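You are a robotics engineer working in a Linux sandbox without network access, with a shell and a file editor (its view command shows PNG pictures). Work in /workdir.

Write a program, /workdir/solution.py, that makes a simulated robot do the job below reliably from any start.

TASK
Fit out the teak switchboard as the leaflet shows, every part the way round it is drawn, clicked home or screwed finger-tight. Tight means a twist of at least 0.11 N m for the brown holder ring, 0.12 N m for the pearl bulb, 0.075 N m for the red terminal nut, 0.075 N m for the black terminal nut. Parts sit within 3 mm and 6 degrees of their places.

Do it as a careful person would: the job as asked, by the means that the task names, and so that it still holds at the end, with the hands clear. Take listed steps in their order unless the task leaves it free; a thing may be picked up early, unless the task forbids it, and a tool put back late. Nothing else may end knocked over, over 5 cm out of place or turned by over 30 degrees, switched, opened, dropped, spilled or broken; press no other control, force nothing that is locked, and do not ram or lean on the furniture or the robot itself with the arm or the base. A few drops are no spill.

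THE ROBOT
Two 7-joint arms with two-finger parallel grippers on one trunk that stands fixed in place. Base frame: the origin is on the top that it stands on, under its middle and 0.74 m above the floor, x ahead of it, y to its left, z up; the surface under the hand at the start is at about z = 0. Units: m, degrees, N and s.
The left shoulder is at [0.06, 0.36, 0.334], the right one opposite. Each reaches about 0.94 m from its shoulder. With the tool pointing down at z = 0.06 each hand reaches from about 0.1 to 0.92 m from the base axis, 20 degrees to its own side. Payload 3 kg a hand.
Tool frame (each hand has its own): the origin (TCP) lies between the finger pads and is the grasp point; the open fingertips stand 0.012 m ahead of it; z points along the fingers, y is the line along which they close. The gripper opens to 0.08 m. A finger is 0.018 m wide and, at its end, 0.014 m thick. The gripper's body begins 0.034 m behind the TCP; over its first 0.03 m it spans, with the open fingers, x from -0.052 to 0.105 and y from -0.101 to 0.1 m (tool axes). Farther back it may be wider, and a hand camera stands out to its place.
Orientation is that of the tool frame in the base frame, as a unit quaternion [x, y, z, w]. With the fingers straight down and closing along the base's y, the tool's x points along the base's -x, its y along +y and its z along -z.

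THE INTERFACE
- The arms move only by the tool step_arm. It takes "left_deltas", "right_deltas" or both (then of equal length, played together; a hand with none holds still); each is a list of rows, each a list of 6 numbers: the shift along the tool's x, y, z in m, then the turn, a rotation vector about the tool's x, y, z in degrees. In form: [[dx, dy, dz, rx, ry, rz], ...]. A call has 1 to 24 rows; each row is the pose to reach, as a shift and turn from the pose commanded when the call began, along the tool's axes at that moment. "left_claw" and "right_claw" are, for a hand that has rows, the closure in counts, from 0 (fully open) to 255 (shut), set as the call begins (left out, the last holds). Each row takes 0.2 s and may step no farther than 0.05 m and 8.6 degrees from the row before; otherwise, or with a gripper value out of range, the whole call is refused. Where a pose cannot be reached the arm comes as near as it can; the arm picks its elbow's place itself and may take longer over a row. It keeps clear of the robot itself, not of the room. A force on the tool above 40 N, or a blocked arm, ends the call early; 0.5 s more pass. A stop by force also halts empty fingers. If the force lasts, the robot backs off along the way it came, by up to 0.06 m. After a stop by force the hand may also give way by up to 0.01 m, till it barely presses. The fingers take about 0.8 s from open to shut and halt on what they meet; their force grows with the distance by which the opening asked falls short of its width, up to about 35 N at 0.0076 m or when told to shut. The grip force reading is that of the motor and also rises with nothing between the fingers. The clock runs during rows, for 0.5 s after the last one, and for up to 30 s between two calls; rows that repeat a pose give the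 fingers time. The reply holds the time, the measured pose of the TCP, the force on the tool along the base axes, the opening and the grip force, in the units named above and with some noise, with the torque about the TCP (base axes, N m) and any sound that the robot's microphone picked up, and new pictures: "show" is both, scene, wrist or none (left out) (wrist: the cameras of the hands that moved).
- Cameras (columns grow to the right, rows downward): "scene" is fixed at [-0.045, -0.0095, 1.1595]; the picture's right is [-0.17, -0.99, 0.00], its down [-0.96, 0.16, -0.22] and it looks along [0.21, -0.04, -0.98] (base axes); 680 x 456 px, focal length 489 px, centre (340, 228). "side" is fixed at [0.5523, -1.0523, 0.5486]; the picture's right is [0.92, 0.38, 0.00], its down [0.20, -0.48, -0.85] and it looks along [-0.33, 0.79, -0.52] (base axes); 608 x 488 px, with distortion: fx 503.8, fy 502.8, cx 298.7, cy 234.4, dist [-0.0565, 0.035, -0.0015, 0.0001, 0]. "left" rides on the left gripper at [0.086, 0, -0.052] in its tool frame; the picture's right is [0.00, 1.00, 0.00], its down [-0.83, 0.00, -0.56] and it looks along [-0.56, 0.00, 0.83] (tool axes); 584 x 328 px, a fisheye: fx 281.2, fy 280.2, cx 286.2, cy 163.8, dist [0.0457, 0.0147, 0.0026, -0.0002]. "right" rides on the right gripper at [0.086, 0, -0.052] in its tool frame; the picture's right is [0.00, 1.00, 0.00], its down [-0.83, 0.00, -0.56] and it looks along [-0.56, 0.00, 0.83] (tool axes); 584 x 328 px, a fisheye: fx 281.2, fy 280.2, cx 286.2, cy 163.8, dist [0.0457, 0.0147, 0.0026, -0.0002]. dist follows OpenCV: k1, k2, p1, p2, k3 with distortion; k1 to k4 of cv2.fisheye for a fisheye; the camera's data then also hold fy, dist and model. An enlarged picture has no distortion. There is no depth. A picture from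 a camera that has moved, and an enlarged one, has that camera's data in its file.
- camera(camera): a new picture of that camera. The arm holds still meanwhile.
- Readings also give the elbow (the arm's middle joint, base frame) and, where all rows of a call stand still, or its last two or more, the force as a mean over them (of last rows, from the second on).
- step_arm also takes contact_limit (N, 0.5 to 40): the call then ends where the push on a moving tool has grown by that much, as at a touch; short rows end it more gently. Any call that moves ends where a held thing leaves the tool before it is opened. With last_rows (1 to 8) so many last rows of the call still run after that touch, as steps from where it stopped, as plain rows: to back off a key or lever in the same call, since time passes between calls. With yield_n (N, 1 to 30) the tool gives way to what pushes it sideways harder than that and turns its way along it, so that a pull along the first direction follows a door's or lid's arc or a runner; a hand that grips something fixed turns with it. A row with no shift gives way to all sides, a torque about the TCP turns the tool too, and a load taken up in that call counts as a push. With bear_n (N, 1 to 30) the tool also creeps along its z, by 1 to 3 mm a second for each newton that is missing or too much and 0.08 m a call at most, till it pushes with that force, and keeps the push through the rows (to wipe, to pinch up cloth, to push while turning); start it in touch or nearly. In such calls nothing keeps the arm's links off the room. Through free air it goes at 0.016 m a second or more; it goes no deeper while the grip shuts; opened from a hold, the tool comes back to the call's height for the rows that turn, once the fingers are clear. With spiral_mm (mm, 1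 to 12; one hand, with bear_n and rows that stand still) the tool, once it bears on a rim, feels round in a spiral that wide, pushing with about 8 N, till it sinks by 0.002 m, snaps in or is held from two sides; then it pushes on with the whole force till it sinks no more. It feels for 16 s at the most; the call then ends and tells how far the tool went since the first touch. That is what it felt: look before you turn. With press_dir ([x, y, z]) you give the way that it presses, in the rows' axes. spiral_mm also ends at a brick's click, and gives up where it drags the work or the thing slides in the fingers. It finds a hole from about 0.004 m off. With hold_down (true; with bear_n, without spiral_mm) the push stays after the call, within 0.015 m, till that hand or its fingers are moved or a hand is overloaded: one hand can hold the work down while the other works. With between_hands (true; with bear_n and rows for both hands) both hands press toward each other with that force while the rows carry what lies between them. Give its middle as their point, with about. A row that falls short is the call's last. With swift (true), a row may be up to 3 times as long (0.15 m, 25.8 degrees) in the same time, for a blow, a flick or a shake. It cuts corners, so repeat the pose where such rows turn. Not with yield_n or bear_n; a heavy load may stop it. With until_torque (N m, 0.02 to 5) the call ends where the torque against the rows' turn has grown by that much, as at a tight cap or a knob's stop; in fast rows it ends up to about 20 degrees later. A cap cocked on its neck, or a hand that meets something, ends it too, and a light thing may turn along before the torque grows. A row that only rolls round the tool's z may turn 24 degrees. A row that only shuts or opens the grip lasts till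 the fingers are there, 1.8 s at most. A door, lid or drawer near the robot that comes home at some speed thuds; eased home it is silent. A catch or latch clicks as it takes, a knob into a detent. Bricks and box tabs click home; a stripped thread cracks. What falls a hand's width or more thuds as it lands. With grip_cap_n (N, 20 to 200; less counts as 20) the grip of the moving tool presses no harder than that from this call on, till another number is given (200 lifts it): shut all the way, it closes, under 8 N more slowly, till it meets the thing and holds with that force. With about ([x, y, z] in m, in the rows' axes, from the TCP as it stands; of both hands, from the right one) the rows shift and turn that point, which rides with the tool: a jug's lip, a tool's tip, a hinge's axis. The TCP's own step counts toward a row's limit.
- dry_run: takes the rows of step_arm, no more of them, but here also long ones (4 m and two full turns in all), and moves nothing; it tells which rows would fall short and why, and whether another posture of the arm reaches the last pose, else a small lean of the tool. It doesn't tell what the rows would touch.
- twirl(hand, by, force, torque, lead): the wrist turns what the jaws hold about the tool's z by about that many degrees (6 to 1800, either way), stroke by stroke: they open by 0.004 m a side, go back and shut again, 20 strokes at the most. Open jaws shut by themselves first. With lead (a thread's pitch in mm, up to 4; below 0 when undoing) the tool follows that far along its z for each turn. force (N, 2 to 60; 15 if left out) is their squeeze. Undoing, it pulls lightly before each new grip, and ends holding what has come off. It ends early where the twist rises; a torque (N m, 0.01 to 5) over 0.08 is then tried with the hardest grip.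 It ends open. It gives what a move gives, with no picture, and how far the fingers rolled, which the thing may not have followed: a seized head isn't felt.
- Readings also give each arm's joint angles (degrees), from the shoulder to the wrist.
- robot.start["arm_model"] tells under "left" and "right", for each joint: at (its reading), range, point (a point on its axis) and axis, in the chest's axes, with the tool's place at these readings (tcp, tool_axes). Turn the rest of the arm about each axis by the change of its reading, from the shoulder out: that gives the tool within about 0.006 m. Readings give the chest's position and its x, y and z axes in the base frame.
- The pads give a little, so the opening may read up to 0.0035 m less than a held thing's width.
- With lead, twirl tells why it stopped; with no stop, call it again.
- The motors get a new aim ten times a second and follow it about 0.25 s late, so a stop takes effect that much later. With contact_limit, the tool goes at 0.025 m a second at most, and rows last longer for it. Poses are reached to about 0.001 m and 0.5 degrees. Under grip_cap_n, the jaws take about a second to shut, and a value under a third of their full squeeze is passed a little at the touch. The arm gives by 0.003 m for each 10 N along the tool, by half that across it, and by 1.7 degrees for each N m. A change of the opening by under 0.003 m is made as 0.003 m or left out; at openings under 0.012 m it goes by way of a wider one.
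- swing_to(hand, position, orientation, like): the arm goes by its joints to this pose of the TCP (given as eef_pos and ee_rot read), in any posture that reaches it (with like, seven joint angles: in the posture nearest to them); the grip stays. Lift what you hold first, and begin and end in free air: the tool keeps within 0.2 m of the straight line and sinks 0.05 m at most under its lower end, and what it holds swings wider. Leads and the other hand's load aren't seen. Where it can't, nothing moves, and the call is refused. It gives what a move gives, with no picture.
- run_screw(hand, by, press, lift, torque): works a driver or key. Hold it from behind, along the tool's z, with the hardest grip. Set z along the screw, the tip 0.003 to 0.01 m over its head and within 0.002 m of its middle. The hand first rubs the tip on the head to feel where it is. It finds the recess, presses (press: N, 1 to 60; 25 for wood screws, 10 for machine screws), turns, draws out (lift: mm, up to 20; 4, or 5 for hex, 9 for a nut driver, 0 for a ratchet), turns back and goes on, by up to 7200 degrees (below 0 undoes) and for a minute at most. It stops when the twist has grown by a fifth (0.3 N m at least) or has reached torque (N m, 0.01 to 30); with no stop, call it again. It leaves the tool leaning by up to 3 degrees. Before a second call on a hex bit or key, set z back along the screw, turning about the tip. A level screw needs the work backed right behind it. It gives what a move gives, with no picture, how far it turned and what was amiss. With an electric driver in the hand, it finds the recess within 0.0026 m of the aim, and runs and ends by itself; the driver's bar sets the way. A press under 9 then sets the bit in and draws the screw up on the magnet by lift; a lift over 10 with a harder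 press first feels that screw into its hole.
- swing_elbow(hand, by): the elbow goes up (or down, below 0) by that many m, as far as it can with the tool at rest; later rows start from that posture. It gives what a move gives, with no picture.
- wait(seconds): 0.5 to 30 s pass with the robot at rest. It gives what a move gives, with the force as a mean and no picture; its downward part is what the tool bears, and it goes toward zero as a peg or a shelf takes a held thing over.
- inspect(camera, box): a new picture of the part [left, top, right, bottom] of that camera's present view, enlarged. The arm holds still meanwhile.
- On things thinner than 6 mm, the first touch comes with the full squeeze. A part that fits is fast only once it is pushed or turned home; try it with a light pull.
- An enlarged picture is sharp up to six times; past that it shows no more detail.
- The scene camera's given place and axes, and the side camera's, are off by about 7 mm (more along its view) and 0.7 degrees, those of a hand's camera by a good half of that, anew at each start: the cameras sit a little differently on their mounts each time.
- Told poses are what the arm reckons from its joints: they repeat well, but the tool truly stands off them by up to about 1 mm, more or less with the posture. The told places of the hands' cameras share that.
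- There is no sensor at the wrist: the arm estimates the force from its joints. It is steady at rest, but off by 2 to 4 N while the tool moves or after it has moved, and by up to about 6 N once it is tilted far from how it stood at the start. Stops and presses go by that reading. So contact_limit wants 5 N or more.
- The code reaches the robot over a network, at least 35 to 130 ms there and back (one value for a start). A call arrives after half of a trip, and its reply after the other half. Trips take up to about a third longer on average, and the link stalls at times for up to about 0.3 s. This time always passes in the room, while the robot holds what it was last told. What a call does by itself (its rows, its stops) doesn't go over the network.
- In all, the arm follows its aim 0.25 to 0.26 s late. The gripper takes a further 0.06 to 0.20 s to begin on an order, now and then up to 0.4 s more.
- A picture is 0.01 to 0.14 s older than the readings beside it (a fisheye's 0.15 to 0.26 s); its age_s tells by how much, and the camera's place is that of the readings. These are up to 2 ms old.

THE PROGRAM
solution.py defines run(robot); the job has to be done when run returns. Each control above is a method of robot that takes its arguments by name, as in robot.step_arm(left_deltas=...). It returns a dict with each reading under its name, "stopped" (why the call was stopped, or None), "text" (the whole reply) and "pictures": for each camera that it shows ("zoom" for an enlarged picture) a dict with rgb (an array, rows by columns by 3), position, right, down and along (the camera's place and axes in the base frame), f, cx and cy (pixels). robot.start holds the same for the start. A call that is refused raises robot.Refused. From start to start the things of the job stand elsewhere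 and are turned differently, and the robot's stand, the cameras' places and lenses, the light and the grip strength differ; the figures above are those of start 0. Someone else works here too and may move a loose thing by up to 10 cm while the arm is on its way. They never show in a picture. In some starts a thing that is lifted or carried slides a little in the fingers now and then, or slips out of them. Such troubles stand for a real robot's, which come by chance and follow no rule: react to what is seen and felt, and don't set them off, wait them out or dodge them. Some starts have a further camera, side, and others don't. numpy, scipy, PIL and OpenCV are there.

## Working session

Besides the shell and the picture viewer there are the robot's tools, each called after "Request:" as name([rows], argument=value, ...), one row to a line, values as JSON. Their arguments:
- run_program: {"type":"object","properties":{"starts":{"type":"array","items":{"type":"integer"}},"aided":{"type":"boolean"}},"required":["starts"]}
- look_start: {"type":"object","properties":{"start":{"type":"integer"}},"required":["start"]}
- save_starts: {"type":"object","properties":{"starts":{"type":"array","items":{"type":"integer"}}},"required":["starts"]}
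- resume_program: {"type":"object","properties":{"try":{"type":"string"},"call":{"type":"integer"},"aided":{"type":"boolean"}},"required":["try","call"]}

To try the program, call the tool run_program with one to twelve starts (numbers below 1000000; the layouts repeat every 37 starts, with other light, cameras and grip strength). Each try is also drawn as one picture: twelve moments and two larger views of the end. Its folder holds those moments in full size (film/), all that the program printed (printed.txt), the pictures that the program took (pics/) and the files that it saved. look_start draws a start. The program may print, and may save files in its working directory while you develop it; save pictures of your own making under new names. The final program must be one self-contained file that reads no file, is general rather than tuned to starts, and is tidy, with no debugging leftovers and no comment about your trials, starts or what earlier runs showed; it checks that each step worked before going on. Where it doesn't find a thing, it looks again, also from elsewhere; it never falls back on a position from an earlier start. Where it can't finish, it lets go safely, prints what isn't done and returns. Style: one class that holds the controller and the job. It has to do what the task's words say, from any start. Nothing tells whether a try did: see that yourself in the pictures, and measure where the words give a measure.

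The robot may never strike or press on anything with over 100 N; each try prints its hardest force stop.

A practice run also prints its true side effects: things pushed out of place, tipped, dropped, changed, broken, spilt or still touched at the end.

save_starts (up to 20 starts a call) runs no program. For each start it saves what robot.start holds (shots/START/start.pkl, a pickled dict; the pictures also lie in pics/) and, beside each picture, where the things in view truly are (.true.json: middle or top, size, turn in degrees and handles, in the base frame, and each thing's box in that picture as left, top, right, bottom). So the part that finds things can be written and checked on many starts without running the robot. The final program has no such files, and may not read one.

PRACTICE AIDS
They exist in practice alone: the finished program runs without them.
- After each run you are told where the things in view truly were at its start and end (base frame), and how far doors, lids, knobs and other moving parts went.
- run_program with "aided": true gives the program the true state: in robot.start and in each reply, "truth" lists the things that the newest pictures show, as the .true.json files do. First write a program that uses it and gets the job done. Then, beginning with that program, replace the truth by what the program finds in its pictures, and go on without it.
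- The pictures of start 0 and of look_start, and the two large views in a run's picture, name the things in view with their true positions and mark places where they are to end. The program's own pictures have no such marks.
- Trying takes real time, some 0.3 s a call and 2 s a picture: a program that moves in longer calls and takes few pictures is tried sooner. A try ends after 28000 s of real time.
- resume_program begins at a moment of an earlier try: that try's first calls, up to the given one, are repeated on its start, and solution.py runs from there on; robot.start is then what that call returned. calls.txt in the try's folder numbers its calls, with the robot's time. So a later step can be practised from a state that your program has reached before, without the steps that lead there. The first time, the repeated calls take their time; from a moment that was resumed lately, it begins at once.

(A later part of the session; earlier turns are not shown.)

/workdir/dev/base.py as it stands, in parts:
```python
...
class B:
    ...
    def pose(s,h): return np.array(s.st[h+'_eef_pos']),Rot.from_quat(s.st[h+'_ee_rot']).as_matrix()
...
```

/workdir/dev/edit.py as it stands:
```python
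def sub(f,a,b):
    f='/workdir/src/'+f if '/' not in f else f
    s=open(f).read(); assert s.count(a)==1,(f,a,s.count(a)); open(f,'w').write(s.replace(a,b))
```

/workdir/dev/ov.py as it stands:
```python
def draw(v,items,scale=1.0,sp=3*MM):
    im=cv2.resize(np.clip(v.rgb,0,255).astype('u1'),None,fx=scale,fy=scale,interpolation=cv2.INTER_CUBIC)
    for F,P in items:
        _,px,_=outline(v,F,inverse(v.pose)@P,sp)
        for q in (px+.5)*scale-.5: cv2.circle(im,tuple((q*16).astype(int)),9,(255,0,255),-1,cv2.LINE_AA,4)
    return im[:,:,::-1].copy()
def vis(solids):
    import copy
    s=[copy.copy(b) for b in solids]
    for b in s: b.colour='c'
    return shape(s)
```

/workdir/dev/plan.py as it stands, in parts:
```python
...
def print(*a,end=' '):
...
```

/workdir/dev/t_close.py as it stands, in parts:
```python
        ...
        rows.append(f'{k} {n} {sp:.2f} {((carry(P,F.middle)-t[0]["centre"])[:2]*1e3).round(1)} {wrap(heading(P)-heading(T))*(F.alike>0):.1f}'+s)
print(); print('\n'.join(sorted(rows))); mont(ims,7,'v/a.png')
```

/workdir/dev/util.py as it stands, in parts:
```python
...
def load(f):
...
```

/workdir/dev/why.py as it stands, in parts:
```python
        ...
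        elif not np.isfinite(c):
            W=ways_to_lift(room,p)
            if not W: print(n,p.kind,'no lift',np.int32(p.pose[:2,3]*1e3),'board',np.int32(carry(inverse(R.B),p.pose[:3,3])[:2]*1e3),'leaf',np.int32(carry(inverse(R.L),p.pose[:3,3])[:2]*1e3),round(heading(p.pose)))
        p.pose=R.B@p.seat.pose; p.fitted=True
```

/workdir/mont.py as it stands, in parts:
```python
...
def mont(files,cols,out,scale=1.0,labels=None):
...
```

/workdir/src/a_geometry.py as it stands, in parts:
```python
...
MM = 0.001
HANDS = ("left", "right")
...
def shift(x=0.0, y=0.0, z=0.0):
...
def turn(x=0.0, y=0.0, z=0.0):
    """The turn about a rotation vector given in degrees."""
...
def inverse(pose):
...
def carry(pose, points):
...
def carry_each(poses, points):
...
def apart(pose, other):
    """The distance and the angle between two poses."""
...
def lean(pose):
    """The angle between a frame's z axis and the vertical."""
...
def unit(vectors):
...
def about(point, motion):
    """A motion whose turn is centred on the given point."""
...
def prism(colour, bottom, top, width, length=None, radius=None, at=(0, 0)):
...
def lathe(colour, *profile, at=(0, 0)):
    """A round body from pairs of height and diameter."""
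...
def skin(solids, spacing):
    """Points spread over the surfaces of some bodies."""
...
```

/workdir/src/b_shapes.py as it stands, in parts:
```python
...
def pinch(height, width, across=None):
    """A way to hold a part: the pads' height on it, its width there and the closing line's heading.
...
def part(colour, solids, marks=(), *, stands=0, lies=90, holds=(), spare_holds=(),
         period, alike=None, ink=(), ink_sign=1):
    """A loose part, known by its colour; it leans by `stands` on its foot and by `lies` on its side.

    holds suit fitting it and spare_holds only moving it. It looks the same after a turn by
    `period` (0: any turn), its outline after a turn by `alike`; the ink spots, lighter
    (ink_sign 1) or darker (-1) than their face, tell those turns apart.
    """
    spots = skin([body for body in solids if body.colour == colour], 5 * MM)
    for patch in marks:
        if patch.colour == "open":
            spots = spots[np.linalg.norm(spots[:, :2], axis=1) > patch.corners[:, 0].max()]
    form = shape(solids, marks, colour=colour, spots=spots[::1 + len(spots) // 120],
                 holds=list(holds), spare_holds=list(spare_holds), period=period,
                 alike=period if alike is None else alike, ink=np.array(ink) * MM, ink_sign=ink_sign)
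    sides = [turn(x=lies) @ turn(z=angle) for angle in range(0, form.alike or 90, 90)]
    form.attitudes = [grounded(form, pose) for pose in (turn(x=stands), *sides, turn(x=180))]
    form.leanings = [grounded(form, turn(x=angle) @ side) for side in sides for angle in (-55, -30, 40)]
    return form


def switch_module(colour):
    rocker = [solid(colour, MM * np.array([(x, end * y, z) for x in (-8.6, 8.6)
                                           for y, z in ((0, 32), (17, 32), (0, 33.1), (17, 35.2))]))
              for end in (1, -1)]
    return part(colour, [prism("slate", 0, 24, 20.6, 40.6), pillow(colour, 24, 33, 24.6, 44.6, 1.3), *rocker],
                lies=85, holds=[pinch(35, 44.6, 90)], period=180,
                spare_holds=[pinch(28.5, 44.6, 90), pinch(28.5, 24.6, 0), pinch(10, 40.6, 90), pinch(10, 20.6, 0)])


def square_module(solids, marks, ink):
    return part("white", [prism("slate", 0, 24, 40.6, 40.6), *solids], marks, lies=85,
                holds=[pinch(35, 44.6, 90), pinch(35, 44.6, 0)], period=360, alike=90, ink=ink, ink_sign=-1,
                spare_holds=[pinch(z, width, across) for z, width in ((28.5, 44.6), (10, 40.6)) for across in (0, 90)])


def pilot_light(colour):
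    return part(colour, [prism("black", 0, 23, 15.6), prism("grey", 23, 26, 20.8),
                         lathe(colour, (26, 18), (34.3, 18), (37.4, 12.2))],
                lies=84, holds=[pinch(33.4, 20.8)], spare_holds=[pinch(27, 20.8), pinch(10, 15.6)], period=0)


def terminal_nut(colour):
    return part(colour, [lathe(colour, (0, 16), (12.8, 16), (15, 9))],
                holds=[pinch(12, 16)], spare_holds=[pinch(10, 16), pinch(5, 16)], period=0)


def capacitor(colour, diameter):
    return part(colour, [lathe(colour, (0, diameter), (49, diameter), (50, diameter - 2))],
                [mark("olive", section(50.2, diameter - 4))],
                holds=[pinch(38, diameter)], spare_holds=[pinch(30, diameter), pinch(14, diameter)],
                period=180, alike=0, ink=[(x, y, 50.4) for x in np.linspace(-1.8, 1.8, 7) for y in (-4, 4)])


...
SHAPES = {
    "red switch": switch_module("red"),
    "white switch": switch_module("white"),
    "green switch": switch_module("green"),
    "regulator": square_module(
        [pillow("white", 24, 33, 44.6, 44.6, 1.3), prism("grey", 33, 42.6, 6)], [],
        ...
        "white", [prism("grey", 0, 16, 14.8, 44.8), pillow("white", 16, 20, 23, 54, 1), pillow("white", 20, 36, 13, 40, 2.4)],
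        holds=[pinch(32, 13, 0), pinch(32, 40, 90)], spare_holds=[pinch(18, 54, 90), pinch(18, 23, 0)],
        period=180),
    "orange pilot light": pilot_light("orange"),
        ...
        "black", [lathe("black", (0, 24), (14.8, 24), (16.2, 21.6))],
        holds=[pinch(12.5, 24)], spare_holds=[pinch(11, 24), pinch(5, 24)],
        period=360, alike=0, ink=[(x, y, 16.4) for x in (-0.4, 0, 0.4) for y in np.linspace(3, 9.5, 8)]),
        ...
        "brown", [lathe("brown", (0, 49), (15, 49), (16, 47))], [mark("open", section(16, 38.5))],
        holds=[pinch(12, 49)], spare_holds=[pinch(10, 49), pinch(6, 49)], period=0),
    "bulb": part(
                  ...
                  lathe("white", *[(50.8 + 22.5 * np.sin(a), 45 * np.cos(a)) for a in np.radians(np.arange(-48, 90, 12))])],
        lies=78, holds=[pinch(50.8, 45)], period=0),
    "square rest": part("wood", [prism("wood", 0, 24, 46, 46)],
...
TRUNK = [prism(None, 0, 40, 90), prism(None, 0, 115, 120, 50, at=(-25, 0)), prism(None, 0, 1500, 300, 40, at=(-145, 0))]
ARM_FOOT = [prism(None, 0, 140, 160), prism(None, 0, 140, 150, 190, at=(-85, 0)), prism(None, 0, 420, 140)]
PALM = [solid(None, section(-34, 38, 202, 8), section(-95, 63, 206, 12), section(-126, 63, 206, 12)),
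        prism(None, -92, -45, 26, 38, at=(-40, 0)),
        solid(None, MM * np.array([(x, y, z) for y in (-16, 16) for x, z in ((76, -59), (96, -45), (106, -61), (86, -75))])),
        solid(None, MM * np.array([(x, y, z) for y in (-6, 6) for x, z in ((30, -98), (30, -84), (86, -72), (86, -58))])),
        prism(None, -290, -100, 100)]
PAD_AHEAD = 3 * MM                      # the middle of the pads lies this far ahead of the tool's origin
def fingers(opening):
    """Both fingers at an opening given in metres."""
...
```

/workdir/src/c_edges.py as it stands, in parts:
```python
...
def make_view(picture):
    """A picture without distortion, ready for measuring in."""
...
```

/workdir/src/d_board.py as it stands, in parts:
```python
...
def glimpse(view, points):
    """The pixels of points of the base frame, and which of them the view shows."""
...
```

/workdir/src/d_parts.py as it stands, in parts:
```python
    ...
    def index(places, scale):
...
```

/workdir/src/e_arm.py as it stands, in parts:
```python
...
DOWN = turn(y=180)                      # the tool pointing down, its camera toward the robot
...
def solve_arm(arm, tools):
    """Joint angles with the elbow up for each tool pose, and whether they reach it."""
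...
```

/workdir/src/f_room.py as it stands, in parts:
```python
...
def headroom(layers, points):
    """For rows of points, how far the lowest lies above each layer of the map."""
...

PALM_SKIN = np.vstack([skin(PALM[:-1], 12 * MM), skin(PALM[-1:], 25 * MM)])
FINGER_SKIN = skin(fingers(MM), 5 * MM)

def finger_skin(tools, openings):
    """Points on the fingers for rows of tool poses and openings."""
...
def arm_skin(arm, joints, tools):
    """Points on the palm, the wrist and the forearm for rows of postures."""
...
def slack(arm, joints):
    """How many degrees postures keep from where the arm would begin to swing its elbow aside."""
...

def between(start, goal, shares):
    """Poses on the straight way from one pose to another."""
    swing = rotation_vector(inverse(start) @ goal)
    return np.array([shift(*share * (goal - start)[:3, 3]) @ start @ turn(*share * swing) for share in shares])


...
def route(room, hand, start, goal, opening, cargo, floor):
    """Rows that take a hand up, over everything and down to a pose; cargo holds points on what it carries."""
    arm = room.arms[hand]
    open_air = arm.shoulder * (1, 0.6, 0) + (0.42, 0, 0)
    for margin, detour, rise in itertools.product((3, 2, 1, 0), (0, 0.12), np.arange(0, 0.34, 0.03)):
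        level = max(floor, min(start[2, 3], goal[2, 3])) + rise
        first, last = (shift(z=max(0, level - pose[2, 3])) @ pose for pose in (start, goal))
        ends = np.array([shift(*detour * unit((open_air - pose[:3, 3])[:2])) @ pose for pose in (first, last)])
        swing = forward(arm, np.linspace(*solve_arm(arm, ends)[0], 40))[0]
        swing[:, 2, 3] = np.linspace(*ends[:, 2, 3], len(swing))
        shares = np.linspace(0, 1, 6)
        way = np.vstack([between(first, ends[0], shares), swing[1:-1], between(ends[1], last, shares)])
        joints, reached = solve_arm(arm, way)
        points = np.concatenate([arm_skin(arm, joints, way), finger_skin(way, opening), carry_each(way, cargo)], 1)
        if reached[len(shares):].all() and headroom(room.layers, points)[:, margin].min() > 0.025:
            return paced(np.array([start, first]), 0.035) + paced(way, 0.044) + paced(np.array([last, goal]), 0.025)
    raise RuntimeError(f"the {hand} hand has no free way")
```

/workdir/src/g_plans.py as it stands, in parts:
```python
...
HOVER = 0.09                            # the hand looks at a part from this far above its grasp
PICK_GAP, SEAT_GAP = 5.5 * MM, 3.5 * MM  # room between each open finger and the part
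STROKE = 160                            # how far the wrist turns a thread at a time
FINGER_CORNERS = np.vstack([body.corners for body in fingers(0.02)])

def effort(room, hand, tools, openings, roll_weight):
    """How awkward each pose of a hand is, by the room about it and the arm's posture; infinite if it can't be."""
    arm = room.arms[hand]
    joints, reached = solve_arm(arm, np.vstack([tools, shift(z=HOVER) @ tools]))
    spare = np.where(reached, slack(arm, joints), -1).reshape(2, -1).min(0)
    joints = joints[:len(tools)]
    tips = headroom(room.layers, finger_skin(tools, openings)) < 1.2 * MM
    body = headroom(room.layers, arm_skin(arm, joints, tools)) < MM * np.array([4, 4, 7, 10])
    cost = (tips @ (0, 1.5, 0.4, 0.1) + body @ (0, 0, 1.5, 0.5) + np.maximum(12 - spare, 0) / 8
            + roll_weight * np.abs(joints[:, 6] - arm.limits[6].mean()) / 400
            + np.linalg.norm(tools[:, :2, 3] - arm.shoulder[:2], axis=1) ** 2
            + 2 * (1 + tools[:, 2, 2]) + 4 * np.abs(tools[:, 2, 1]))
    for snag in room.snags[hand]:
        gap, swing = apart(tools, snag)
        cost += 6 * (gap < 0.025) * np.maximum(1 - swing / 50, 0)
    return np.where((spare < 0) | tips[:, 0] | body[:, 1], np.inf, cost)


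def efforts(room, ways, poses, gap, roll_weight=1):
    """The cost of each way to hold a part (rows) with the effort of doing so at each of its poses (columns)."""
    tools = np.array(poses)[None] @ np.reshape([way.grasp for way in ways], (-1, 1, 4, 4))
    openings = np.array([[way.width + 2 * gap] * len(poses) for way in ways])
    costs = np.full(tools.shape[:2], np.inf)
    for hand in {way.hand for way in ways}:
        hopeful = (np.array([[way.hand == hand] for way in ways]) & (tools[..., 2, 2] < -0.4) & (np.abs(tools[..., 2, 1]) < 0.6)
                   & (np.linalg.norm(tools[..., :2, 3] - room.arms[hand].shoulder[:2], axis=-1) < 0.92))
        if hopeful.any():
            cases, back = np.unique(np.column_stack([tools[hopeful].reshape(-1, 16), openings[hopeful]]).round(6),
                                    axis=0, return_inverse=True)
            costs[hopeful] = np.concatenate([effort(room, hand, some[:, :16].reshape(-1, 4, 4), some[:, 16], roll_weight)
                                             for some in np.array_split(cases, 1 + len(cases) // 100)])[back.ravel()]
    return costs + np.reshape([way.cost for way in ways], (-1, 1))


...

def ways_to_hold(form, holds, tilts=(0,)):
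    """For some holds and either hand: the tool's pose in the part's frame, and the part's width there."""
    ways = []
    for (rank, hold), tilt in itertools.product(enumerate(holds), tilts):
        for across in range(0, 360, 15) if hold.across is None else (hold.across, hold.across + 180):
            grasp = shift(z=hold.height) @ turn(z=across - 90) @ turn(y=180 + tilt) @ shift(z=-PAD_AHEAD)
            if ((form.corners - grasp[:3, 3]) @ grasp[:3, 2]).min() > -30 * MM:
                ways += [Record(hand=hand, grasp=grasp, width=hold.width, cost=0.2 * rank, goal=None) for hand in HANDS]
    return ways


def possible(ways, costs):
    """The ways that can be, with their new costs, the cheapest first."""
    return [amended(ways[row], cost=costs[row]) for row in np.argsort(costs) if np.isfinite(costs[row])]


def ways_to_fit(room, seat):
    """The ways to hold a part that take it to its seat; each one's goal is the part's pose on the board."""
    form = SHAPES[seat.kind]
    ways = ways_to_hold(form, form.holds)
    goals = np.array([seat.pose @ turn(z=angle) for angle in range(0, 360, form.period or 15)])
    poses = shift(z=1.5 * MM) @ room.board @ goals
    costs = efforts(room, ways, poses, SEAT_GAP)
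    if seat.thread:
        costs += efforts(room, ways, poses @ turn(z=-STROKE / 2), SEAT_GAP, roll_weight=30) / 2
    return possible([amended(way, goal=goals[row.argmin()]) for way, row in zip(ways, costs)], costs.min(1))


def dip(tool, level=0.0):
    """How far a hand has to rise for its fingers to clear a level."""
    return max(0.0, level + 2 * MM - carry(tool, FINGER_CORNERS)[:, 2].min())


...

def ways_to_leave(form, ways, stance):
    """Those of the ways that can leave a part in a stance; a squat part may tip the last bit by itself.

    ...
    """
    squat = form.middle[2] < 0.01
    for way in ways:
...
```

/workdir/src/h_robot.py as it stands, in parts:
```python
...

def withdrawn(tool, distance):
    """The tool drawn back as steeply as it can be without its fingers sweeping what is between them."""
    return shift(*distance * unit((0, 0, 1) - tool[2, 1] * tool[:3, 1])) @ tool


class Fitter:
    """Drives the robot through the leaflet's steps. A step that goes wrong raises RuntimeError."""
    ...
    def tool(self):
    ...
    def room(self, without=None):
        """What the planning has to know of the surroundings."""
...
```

```bash
cd /workdir; export OMP_NUM_THREADS=1 OPENBLAS_NUM_THREADS=1; grep -h "'text'" runs/011_start0/log.txt | cut -c1-300; python - <<'E'
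import pickle
print({t for n in (100,102) for P,t in pickle.load(open(f'/workdir/runs/012_start{n}/log.pkl','rb')) if 'would fall' not in t})
exec(open('dev/edit.py').read())
f='b_shapes.py'
sub(f,"spare_holds=[pinch(28.5, 44.6, 90), pinch(28.5, 24.6, 0),","spare_holds=[pinch(31, 44.6, 90), pinch(31, 24.6, 0),")
sub(f,"((28.5, 44.6), (10, 40.6))","((31, 44.6), (10, 40.6))")
sub(f,"spare_holds=[pinch(27, 20.8),","spare_holds=[pinch(29, 20.8),")
sub(f,"spare_holds=[pinch(10, 16), pinch(5, 16)]","spare_holds=[pinch(12, 16), pinch(3, 16)]")
sub(f,"spare_holds=[pinch(30, diameter), pinch(14, diameter)]","spare_holds=[pinch(35, diameter), pinch(15, diameter)]")
sub(f,"spare_holds=[pinch(18, 54, 90), pinch(18, 23, 0)],\n        period=180),","period=180,\n        spare_holds=[pinch(34, 13, 0), pinch(34, 40, 90), pinch(18, 54, 90), pinch(18, 23, 0)]),")
sub(f,"spare_holds=[pinch(11, 24), pinch(5, 24)]","spare_holds=[pinch(12.5, 24), pinch(3.5, 24)]")
sub(f,"spare_holds=[pinch(10, 49), pinch(6, 49)]","spare_holds=[pinch(12, 49), pinch(4, 49)]")
sub(f,"holds=[pinch(50.8, 45)], period=0","holds=[pinch(50.8, 45)], spare_holds=[pinch(50.8, 45)], period=0")
sub(f,"holds suit fitting it and spare_holds only moving it.","holds suit fitting it and spare_holds moving it about.")
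sub(f,"ARM_FOOT = [prism(None, 0, 140, 160), prism(None, 0, 140, 150, 190, at=(-85, 0)), prism(None, 0, 420, 140)]",
 "ARM_FOOT = [lathe(None, (0, 150), (110, 130)), prism(None, 0, 120, 130, 170, at=(-90, 0)), prism(None, 0, 420, 128)]")
sub('h_robot.py','''def withdrawn(tool, distance):
    """The tool drawn back as steeply as it can be without its fingers sweeping what is between them."""
    return shift(*distance * unit((0, 0, 1) - tool[2, 1] * tool[:3, 1])) @ tool


''','')
f='f_room.py'
sub(f,'''def between(''','''def way_out(tools):
    """The direction in which hands leave a grasp: up between the fingers or, if they lean far, straight back."""
    up = unit((0, 0, 1) - tools[..., 2:3, 1] * tools[..., :3, 1])
    return np.where(tools[..., 2:3, 2] < -0.87, up, -tools[..., :3, 2])


def withdrawn(tools, distance):
    tools = tools.copy()
    tools[..., :3, 3] += distance * way_out(tools)
    return tools


def raised(tool, height):
    return withdrawn(tool, height / max(way_out(tool)[2], 0.3))


def between(''')
sub(f,"(shift(z=max(0, level - pose[2, 3])) @ pose for","(raised(pose, max(0, level - pose[2, 3])) for")
sub(f,"if reached[len(shares):].all() and headroom","if (reached.all() or margin == 0) and headroom")
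sub(f,'''FINGER_SKIN =''','''PALM_CORNERS = np.vstack([body.corners for body in PALM[1:3]] + [PALM[0].corners[4:36:9]])
FINGER_SKIN =''')
sub(f,"PALM_SKIN = np.vstack([skin(PALM[:-1], 12 * MM), skin(PALM[-1:], 25 * MM)])","PALM_SKIN = np.vstack([skin(PALM[:-1], 14 * MM), skin(PALM[-1:], 30 * MM)])")
sub(f,"skin(fingers(MM), 5 * MM)","skin(fingers(MM), 7 * MM)")
f='g_plans.py'; s=open('src/'+f).read()
a=s.index('def effort('); b=s.index('def efforts(')
s=s[:a]+'''def effort(room, hand, tools, openings, roll_weight):
    """How awkward each pose of a hand is, by the room about it and the arm's posture; infinite if it can't be."""
    arm, costs = room.arms[hand], np.full(len(tools), np.inf)
    tips = headroom(room.layers, finger_skin(tools, openings)) < 1.2 * MM
    clear = ~tips[:, 0]
    tools, both = tools[clear], np.vstack([tools[clear], withdrawn(tools[clear], HOVER)])
    if clear.any():
        joints, reached = solve_arm(arm, both)
        spare = np.minimum(*np.split(np.where(reached, slack(arm, joints), -1), 2))
        body = np.minimum(*np.split(headroom(room.layers, arm_skin(arm, joints, both)), 2)) < PALM_GAPS
        cost = (tips[clear] @ (0, 1.5, 0.4, 0.1) + body @ (0, 0, 1.5, 0.5) + np.maximum(12 - spare, 0) / 8
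                + roll_weight * np.abs(joints[:len(tools), 6] - arm.limits[6].mean()) / 400
                + np.linalg.norm(tools[:, :2, 3] - arm.shoulder[:2], axis=1) ** 2
                + 2 * (1 + tools[:, 2, 2]) + 4 * np.abs(tools[:, 2, 1]))
        for snag in room.snags[hand]:
            gap, swing = apart(tools, snag)
            cost += 6 * np.maximum(1 - gap / 0.03 - swing / 50, 0)
        costs[clear] = np.where((spare < 0) | body[:, 1], np.inf, cost)
    return costs


'''+s[b:]
s=s.replace('''        if hopeful.any():''','''        hopeful[hopeful] = headroom(room.layers, carry_each(tools[hopeful], PALM_CORNERS))[:, 1] > PALM_GAPS[1]
        if hopeful.any():''')
s=s.replace("STROKE =","PALM_GAPS = MM * np.array([3, 3, 7, 10])  # the height that the rest of a hand keeps over each layer of the map\nSTROKE =")
a=s.index('def ways_to_hold('); b=s.index('def possible(')
s=s[:a]+'''def closing_frames(hold):
    """For a hold, the frames between the pads in the part's frame: y is the closing line and z the part's."""
    headings = range(0, 360, 15) if hold.across is None else (hold.across, hold.across + 180)
    return [shift(z=hold.height) @ turn(z=across - 90) for across in headings]


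def ways_to_hold(grasps, width, cost):
    """With either hand, each of some poses of the tool in a part's frame."""
    return [Record(hand=hand, grasp=grasp, width=width, cost=cost, goal=None) for grasp in grasps for hand in HANDS]


'''+s[b:]
s=s.replace("    ways = ways_to_hold(form, form.holds)\n","""    ways = [way for hold in form.holds
            for way in ways_to_hold(closing_frames(hold) @ DOWN @ shift(z=-PAD_AHEAD), hold.width, 0)]
""")
a=s.index('def dip('); b=s.index('def ways_to_leave(')
s=s[:a]+'''def dip(tools, level=0.0):
    """How far hands have to rise for their fingers to clear a level."""
    return np.maximum(0, level + 2 * MM - tools[..., 2, 3] - (tools[..., 2, :3] @ FINGER_CORNERS.T).min(-1))


def ways_to_lift(form, pose, step=9, offsets=(0,)):
    """The ways to take a part that rests in a pose, with tilts in steps and pads off its middle by some shares."""
    tilts = np.array([turn(y=tilt) @ shift(z=-PAD_AHEAD) for tilt in range(0, 360, step)])
    corners, ways = carry(pose, form.corners), []
    for rank, hold in enumerate(form.spare_holds):
        for frame, offset in itertools.product(pose @ closing_frames(hold), offsets):
            along = unit(np.cross(frame[:3, 1], (0, 0, 1)))
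            play = 5.5 * MM if hold.across is None else 0.42 * np.ptp(corners @ along)
            tools = shift(*offset * play * along) @ frame @ tilts
            rises = dip(tools, corners[:, 2].min())
            tools[:, 2, 3] += rises
            depths = (tools[:, :3, 2] * tools[:, :3, 3]).sum(1) - (tools[:, :3, 2] @ corners.T).min(1)
            tools = tools[(tools[:, 2, 2] < -0.4) & (rises < 8 * MM) & (depths < 30 * MM)]
            ways += ways_to_hold(inverse(pose) @ tools, hold.width, 0.2 * rank + abs(offset))
    return ways


'''+s[b:]
open('src/'+f,'w').write(s)
sub('dev/why.py',"W=ways_to_lift(room,p)\n","t=time.time(); W=ways_to_lift(SHAPES[p.kind],p.pose); W=possible(W,efforts(room,W,[p.pose],PICK_GAP)[:,0])\n            if W and W[0].cost<4: continue\n            W=ways_to_lift(SHAPES[p.kind],p.pose,3,(-1,-.5,0,.5,1)); k=len(W); W=possible(W,efforts(room,W,[p.pose],SEAT_GAP)[:,0])\n            if W: print(n,p.kind,k,len(W),round(W[0].cost,1),round(180-lean(p.pose@W[0].grasp)),f'{time.time()-t:.1f}s',end=' | ')\n")
sub('dev/why.py',"print(n,p.kind,'no lift'","print('\\n',n,p.kind,'no lift'")
E
(timeout 570 python dev/why.py $(seq 0 18) > /tmp/p1.txt 2>&1 & timeout 570 python dev/why.py $(seq 19 36) > /tmp/p2.txt 2>&1; wait); cat /tmp/p1.txt /tmp/p2.txt | cut -c1-630 | head -70
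```

```text
{'every row is in reach'}
1 fuse carrier 3368 110 1.9 3 0.3s | 3 white switch 3360 54 3.6 6 0.3s | 4 red nut 10800 2 3.6 9 0.1s | 5 black nut 10820 26 4.3 51 0.2s | 5 tester 736 37 1.9 9 0.1s | 7 white switch 3360 148 1.5 21 0.3s | 7 fuse carrier 3368 7 3.8 51 0.2s | 8 white switch 3360 74 1.8 9 0.3s | 12 fuse carrier 3368 76 2.2 3 0.1s | 12 knob 11520 2 3.6 15 0.2s | 14 white switch 3360 38 1.9 6 0.3s | 15 fuse carrier 3368 16 3.1 15 0.1s | 15 red nut 11040 46 3.8 6 0.4s | 15 tester 736 106 1.5 18 0.2s | 18 knob 11520 1 6.9 51 0.2s | 19 blue pilot light 21600 84 2.4 3 0.5s | 19 tester 736 67 4.0 6 0.1s | 21 fuse carrier 3368 125 1.7 6 0.3s | 21 te
 26 tester no lift [ 234 -351] board [ 221 -145] leaf [ 220 -338] -5

 28 red switch no lift [480 101] board [-81  99] leaf [-83 -91] -166

 32 red switch no lift [ 66 184] board [-263 -314] leaf [-246 -489] 17
32 fuse carrier 3368 2 4.2 18 0.1s | 
 34 tester no lift [ 476 -318] board [189  96] leaf [188 -95] -71
34 knob 11520 10 3.5 27 0.2s | 35 fuse carrier 3368 12 4.0 0 0.1s | 
```

```bash
cd /workdir; export OMP_NUM_THREADS=1 OPENBLAS_NUM_THREADS=1; python - <<'E'
exec(open('dev/edit.py').read())
f='g_plans.py'
sub(f,'''def ways_to_lift(form, pose, step=9, offsets=(0,)):
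    """The ways to take a part that rests in a pose, with tilts in steps and pads off its middle by some shares."""''','''def ways_to_lift(form, pose, step=9, offsets=(0,), skews=((0, 0),)):
    """The ways to take a part that rests in a pose.

    The tool tilts about the closing line in steps; the pads may sit off the middle by some shares of
    their play, and the closing line may be skewed by some pairs of a slope and a turn.
    """''')
sub(f,'''        for frame, offset in itertools.product(pose @ closing_frames(hold), offsets):
            along = unit(np.cross(frame[:3, 1], (0, 0, 1)))
''','''        for frame, offset, (slope, twist) in itertools.product(pose @ closing_frames(hold), offsets, skews):
            along = unit(np.cross(frame[:3, 1], (0, 0, 1)))
''')
sub(f,"tools = shift(*offset * play * along) @ frame @ tilts","tools = shift(*offset * play * along) @ about(frame[:3, 3], turn(*slope * along) @ turn(z=twist)) @ frame @ tilts")
sub(f,"rises = dip(tools, corners[:, 2].min())","rises = dip(tools, corners[:, 2].min() + hold.width / 2 * abs(tools[0, 2, 1]))")
sub(f,"0.2 * rank + abs(offset))","0.2 * rank + abs(offset) + (abs(slope) + abs(twist)) / 7)")
sub('dev/why.py',"            if W: print(n,p.kind,k,","            if not W or W[0].cost>3:\n                W=ways_to_lift(SHAPES[p.kind],p.pose,3,(-1,-.5,0,.5,1),list(itertools.product((-8,0,8),(-7,0,7)))); k=len(W); W=possible(W,efforts(room,W,[p.pose],SEAT_GAP)[:,0])\n            else: continue\n            if W: print(n,p.kind,k,")
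E
(timeout 570 python dev/why.py $(seq 0 18) > /tmp/p1.txt 2>&1 & timeout 570 python dev/why.py $(seq 19 36) > /tmp/p2.txt 2>&1; wait); cat /tmp/p1.txt /tmp/p2.txt | head -70
python - <<'E'
exec(open('/workdir/dev/world.py').read())
ims=[]
for n,p in((28,(.48,.1,0)),(32,(.066,.184,0)),(34,(.476,-.3,0)),(4,(.53,-.118,0)),(12,(.5,-.1,0))):
    s=pickle.load(open(f'shots/{n}/start.pkl','rb'))['pictures']
    v=make_view(s['scene']); q=np.int32(glimpse(v,p)[0]); ims.append(cv2.resize(s['scene']['rgb'][max(0,q[1]-45):q[1]+45,q[0]-45:q[0]+45,::-1],(300,300),interpolation=cv2.INTER_CUBIC))
mont(ims,5,'v/a.png')
E
```

```text
3 white switch 22720 456 3.0 6 1.8s | 4 red nut 96240 194 3.5 0 1.7s | 5 black nut 96300 258 4.3 51 1.9s | 7 fuse carrier 30104 174 3.8 51 1.7s | 12 knob 98400 61 3.5 12 1.5s | 15 fuse carrier 30104 377 2.6 12 1.2s | 15 red nut 96960 233 3.8 6 3.1s | 18 knob 98400 1 6.9 51 1.4s | 19 tester 6536 853 3.3 17 1.1s | 21 tester 6536 84 3.1 18 0.5s | 
 26 tester no lift [ 234 -351] board [ 221 -145] leaf [ 220 -338] -5
28 red switch 22720 104 3.5 0 1.1s | 32 red switch 22720 192 3.1 42 2.5s | 32 fuse carrier 30104 478 2.9 9 0.8s | 34 tester 6536 2 7.6 32 0.3s | 34 knob 98400 55 3.5 27 2.4s | 35 fuse carrier 30104 90 4.0 0 0.6s | 
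```

View /workdir/v/a.png

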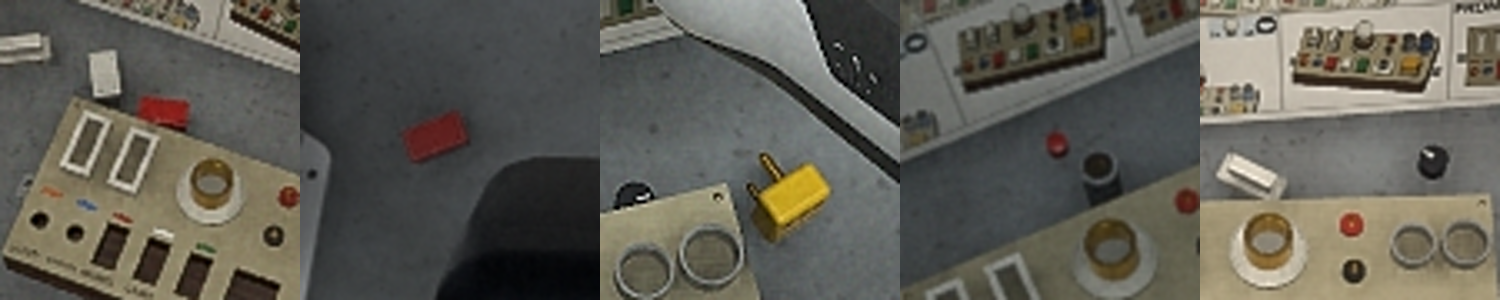

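```bash
cd /workdir; cat src/g_plans.py | sed -n 1,200p; ls src dev
```

```text
# ---------------------------------------------------------------- choosing how to hold a part

HOVER = 0.09                            # the hand looks at a part from this far above its grasp
PICK_GAP, SEAT_GAP = 5.5 * MM, 3.5 * MM  # room between each open finger and the part
PALM_GAPS = MM * np.array([3, 3, 7, 10])  # the height that the rest of a hand keeps over each layer of the map
STROKE = 160                            # how far the wrist turns a thread at a time
FINGER_CORNERS = np.vstack([body.corners for body in fingers(0.02)])


def effort(room, hand, tools, openings, roll_weight):
    """How awkward each pose of a hand is, by the room about it and the arm's posture; infinite if it can't be."""
    arm, costs = room.arms[hand], np.full(len(tools), np.inf)
    tips = headroom(room.layers, finger_skin(tools, openings)) < 1.2 * MM
    clear = ~tips[:, 0]
    tools, both = tools[clear], np.vstack([tools[clear], withdrawn(tools[clear], HOVER)])
    if clear.any():
        joints, reached = solve_arm(arm, both)
        spare = np.minimum(*np.split(np.where(reached, slack(arm, joints), -1), 2))
        body = np.minimum(*np.split(headroom(room.layers, arm_skin(arm, joints, both)), 2)) < PALM_GAPS
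        cost = (tips[clear] @ (0, 1.5, 0.4, 0.1) + body @ (0, 0, 1.5, 0.5) + np.maximum(12 - spare, 0) / 8
                + roll_weight * np.abs(joints[:len(tools), 6] - arm.limits[6].mean()) / 400
                + np.linalg.norm(tools[:, :2, 3] - arm.shoulder[:2], axis=1) ** 2
                + 2 * (1 + tools[:, 2, 2]) + 4 * np.abs(tools[:, 2, 1]))
        for snag in room.snags[hand]:
            gap, swing = apart(tools, snag)
            cost += 6 * np.maximum(1 - gap / 0.03 - swing / 50, 0)
        costs[clear] = np.where((spare < 0) | body[:, 1], np.inf, cost)
    return costs


def efforts(room, ways, poses, gap, roll_weight=1):
    """The cost of each way to hold a part (rows) with the effort of doing so at each of its poses (columns)."""
    tools = np.array(poses)[None] @ np.reshape([way.grasp for way in ways], (-1, 1, 4, 4))
    openings = np.array([[way.width + 2 * gap] * len(poses) for way in ways])
    costs = np.full(tools.shape[:2], np.inf)
    for hand in {way.hand for way in ways}:
        hopeful = (np.array([[way.hand == hand] for way in ways]) & (tools[..., 2, 2] < -0.4) & (np.abs(tools[..., 2, 1]) < 0.6)
                   & (np.linalg.norm(tools[..., :2, 3] - room.arms[hand].shoulder[:2], axis=-1) < 0.92))
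        hopeful[hopeful] = headroom(room.layers, carry_each(tools[hopeful], PALM_CORNERS))[:, 1] > PALM_GAPS[1]
        if hopeful.any():
            cases, back = np.unique(np.column_stack([tools[hopeful].reshape(-1, 16), openings[hopeful]]).round(6),
                                    axis=0, return_inverse=True)
            costs[hopeful] = np.concatenate([effort(room, hand, some[:, :16].reshape(-1, 4, 4), some[:, 16], roll_weight)
                                             for some in np.array_split(cases, 1 + len(cases) // 100)])[back.ravel()]
    return costs + np.reshape([way.cost for way in ways], (-1, 1))


def amended(record, **changes):
    return Record(**{**vars(record), **changes})


def closing_frames(hold):
    """For a hold, the frames between the pads in the part's frame: y is the closing line and z the part's."""
    headings = range(0, 360, 15) if hold.across is None else (hold.across, hold.across + 180)
    return [shift(z=hold.height) @ turn(z=across - 90) for across in headings]


def ways_to_hold(grasps, width, cost):
    """With either hand, each of some poses of the tool in a part's frame."""
    return [Record(hand=hand, grasp=grasp, width=width, cost=cost, goal=None) for grasp in grasps for hand in HANDS]


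def possible(ways, costs):
    """The ways that can be, with their new costs, the cheapest first."""
    return [amended(ways[row], cost=costs[row]) for row in np.argsort(costs) if np.isfinite(costs[row])]


def ways_to_fit(room, seat):
    """The ways to hold a part that take it to its seat; each one's goal is the part's pose on the board."""
    form = SHAPES[seat.kind]
    ways = [way for hold in form.holds
            for way in ways_to_hold(closing_frames(hold) @ DOWN @ shift(z=-PAD_AHEAD), hold.width, 0)]
    goals = np.array([seat.pose @ turn(z=angle) for angle in range(0, 360, form.period or 15)])
    poses = shift(z=1.5 * MM) @ room.board @ goals
    costs = efforts(room, ways, poses, SEAT_GAP)
    if seat.thread:
        costs += efforts(room, ways, poses @ turn(z=-STROKE / 2), SEAT_GAP, roll_weight=30) / 2
    return possible([amended(way, goal=goals[row.argmin()]) for way, row in zip(ways, costs)], costs.min(1))


def dip(tools, level=0.0):
    """How far hands have to rise for their fingers to clear a level."""
    return np.maximum(0, level + 2 * MM - tools[..., 2, 3] - (tools[..., 2, :3] @ FINGER_CORNERS.T).min(-1))


def ways_to_lift(form, pose, step=9, offsets=(0,), skews=((0, 0),)):
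    """The ways to take a part that rests in a pose.

    The tool tilts about the closing line in steps; the pads may sit off the middle by some shares of
    their play, and the closing line may be skewed by some pairs of a slope and a turn.
    """
    tilts = np.array([turn(y=tilt) @ shift(z=-PAD_AHEAD) for tilt in range(0, 360, step)])
    corners, ways = carry(pose, form.corners), []
    for rank, hold in enumerate(form.spare_holds):
        for frame, offset, (slope, twist) in itertools.product(pose @ closing_frames(hold), offsets, skews):
            along = unit(np.cross(frame[:3, 1], (0, 0, 1)))
            play = 5.5 * MM if hold.across is None else 0.42 * np.ptp(corners @ along)
            tools = shift(*offset * play * along) @ about(frame[:3, 3], turn(*slope * along) @ turn(z=twist)) @ frame @ tilts
            rises = dip(tools, corners[:, 2].min() + hold.width / 2 * abs(tools[0, 2, 1]))
            tools[:, 2, 3] += rises
            depths = (tools[:, :3, 2] * tools[:, :3, 3]).sum(1) - (tools[:, :3, 2] @ corners.T).min(1)
            tools = tools[(tools[:, 2, 2] < -0.4) & (rises < 8 * MM) & (depths < 30 * MM)]
            ways += ways_to_hold(inverse(pose) @ tools, hold.width, 0.2 * rank + abs(offset) + (abs(slope) + abs(twist)) / 7)
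    return ways


def ways_to_leave(form, ways, stance):
    """Those of the ways that can leave a part in a stance; a squat part may tip the last bit by itself.

    Their grasps become the tool's pose over the spot, and their goals the part's.
    """
    squat = form.middle[2] < 0.01
    for way in ways:
        for tip in (0, -9, 9, -18, 18) if squat else (0,):
            goal = grounded(form, stance @ way.grasp @ turn(y=tip) @ inverse(way.grasp))
            fall = dip(goal @ way.grasp)
            tool = shift(z=fall) @ goal @ way.grasp
            if tool[2, 2] < -0.4 and fall <= 3 * MM * squat and carry(tool, PALM_SKIN)[:, 2].min() > 5 * MM:
                yield amended(way, grasp=tool, goal=shift(z=fall) @ goal, taken=way,
                              cost=way.cost + abs(tip) / 9 + 3 * (1 + tool[2, 2]))
                break


def free_spots(room):
    """Places on the table with room about them, the best first."""
    clear = CELL * cv2.distanceTransform(np.uint8(room.layers[..., 0] <= 0), cv2.DIST_L2, 3)
    grid = carry(room.board, np.mgrid[-0.48:0.48:0.015, -0.28:0.2:0.015, -BOARD_HEIGHT:0].reshape(3, -1).T)
    widths = clear[tuple(cell_of(grid).T)]
    reaches = np.array([np.linalg.norm((grid - arm.shoulder)[:, :2], axis=1) for arm in room.arms.values()])
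    spots = []
    for index in np.argsort(0.1 * np.abs(reaches - 0.48).min(0) - np.minimum(widths, 0.08)):
        if widths[index] > 0.04 and all(np.linalg.norm(grid[index] - spot) > 0.06 for spot in spots):
            spots.append(grid[index])
    return spots


def plan_move(room, thing, ways, rests):
    """The best of some ways to move a thing to where it is easier to fit, and its pose there; or None.

    It is stood on its foot if that can be done, else laid on a side or left the way up that it is.
    """
    form, fits, plans = SHAPES[thing.kind], ways_to_fit(room, thing.seat), []
    spots = [*rests, *free_spots(room)]
    for stance in form.attitudes:
        leaves = sorted(itertools.islice(ways_to_leave(form, ways, stance), 150), key=lambda way: way.cost)
        leaves = list({(way.hand, round(way.grasp[2, 0], 1)): way for way in reversed(leaves)}.values())
        for rank, spot in enumerate(spots if leaves else []):
            places = np.array([shift(*spot) @ turn(z=angle) for angle in range(0, 360, 30)])
            costs = efforts(room, leaves, places, PICK_GAP) + 0.1 * rank - 4 * (rank < len(rests))
            if np.isfinite(costs.min()):
                onward = efforts(room, fits, places @ stance, PICK_GAP).min(0, initial=100)
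                row, column = np.unravel_index((costs + onward).argmin(), costs.shape)
                plans.append(Record(cost=costs[row, column] + onward[column], way=leaves[row].taken,
                                    pose=places[column] @ leaves[row].goal))
            if sum(plan.cost < 100 for plan in plans) > 5:
                break
        if plans:
            return min(plans, key=lambda plan: plan.cost)
    return None
dev:
base.py
boards.pkl
cal.pkl
cal6_left.pkl
collect.py
collect2.py
edit.py
exp1.py
exp2.py
fake.py
fitboard.py
fitparts.py
harness.py
lay.pkl
layouts.py
mkdata.py
mklay.py
ov.py
plan.py
probe.pkl
sim.py
t_board.py
t_close.py
t_held.py
t_parts.py
t_probe.py
t_probe2.py
util.py
why.py
world.py

src:
a_geometry.py
b_shapes.py
c_edges.py
d_board.py
d_parts.py
e_arm.py
f_room.py
g_plans.py
h_robot.py
```

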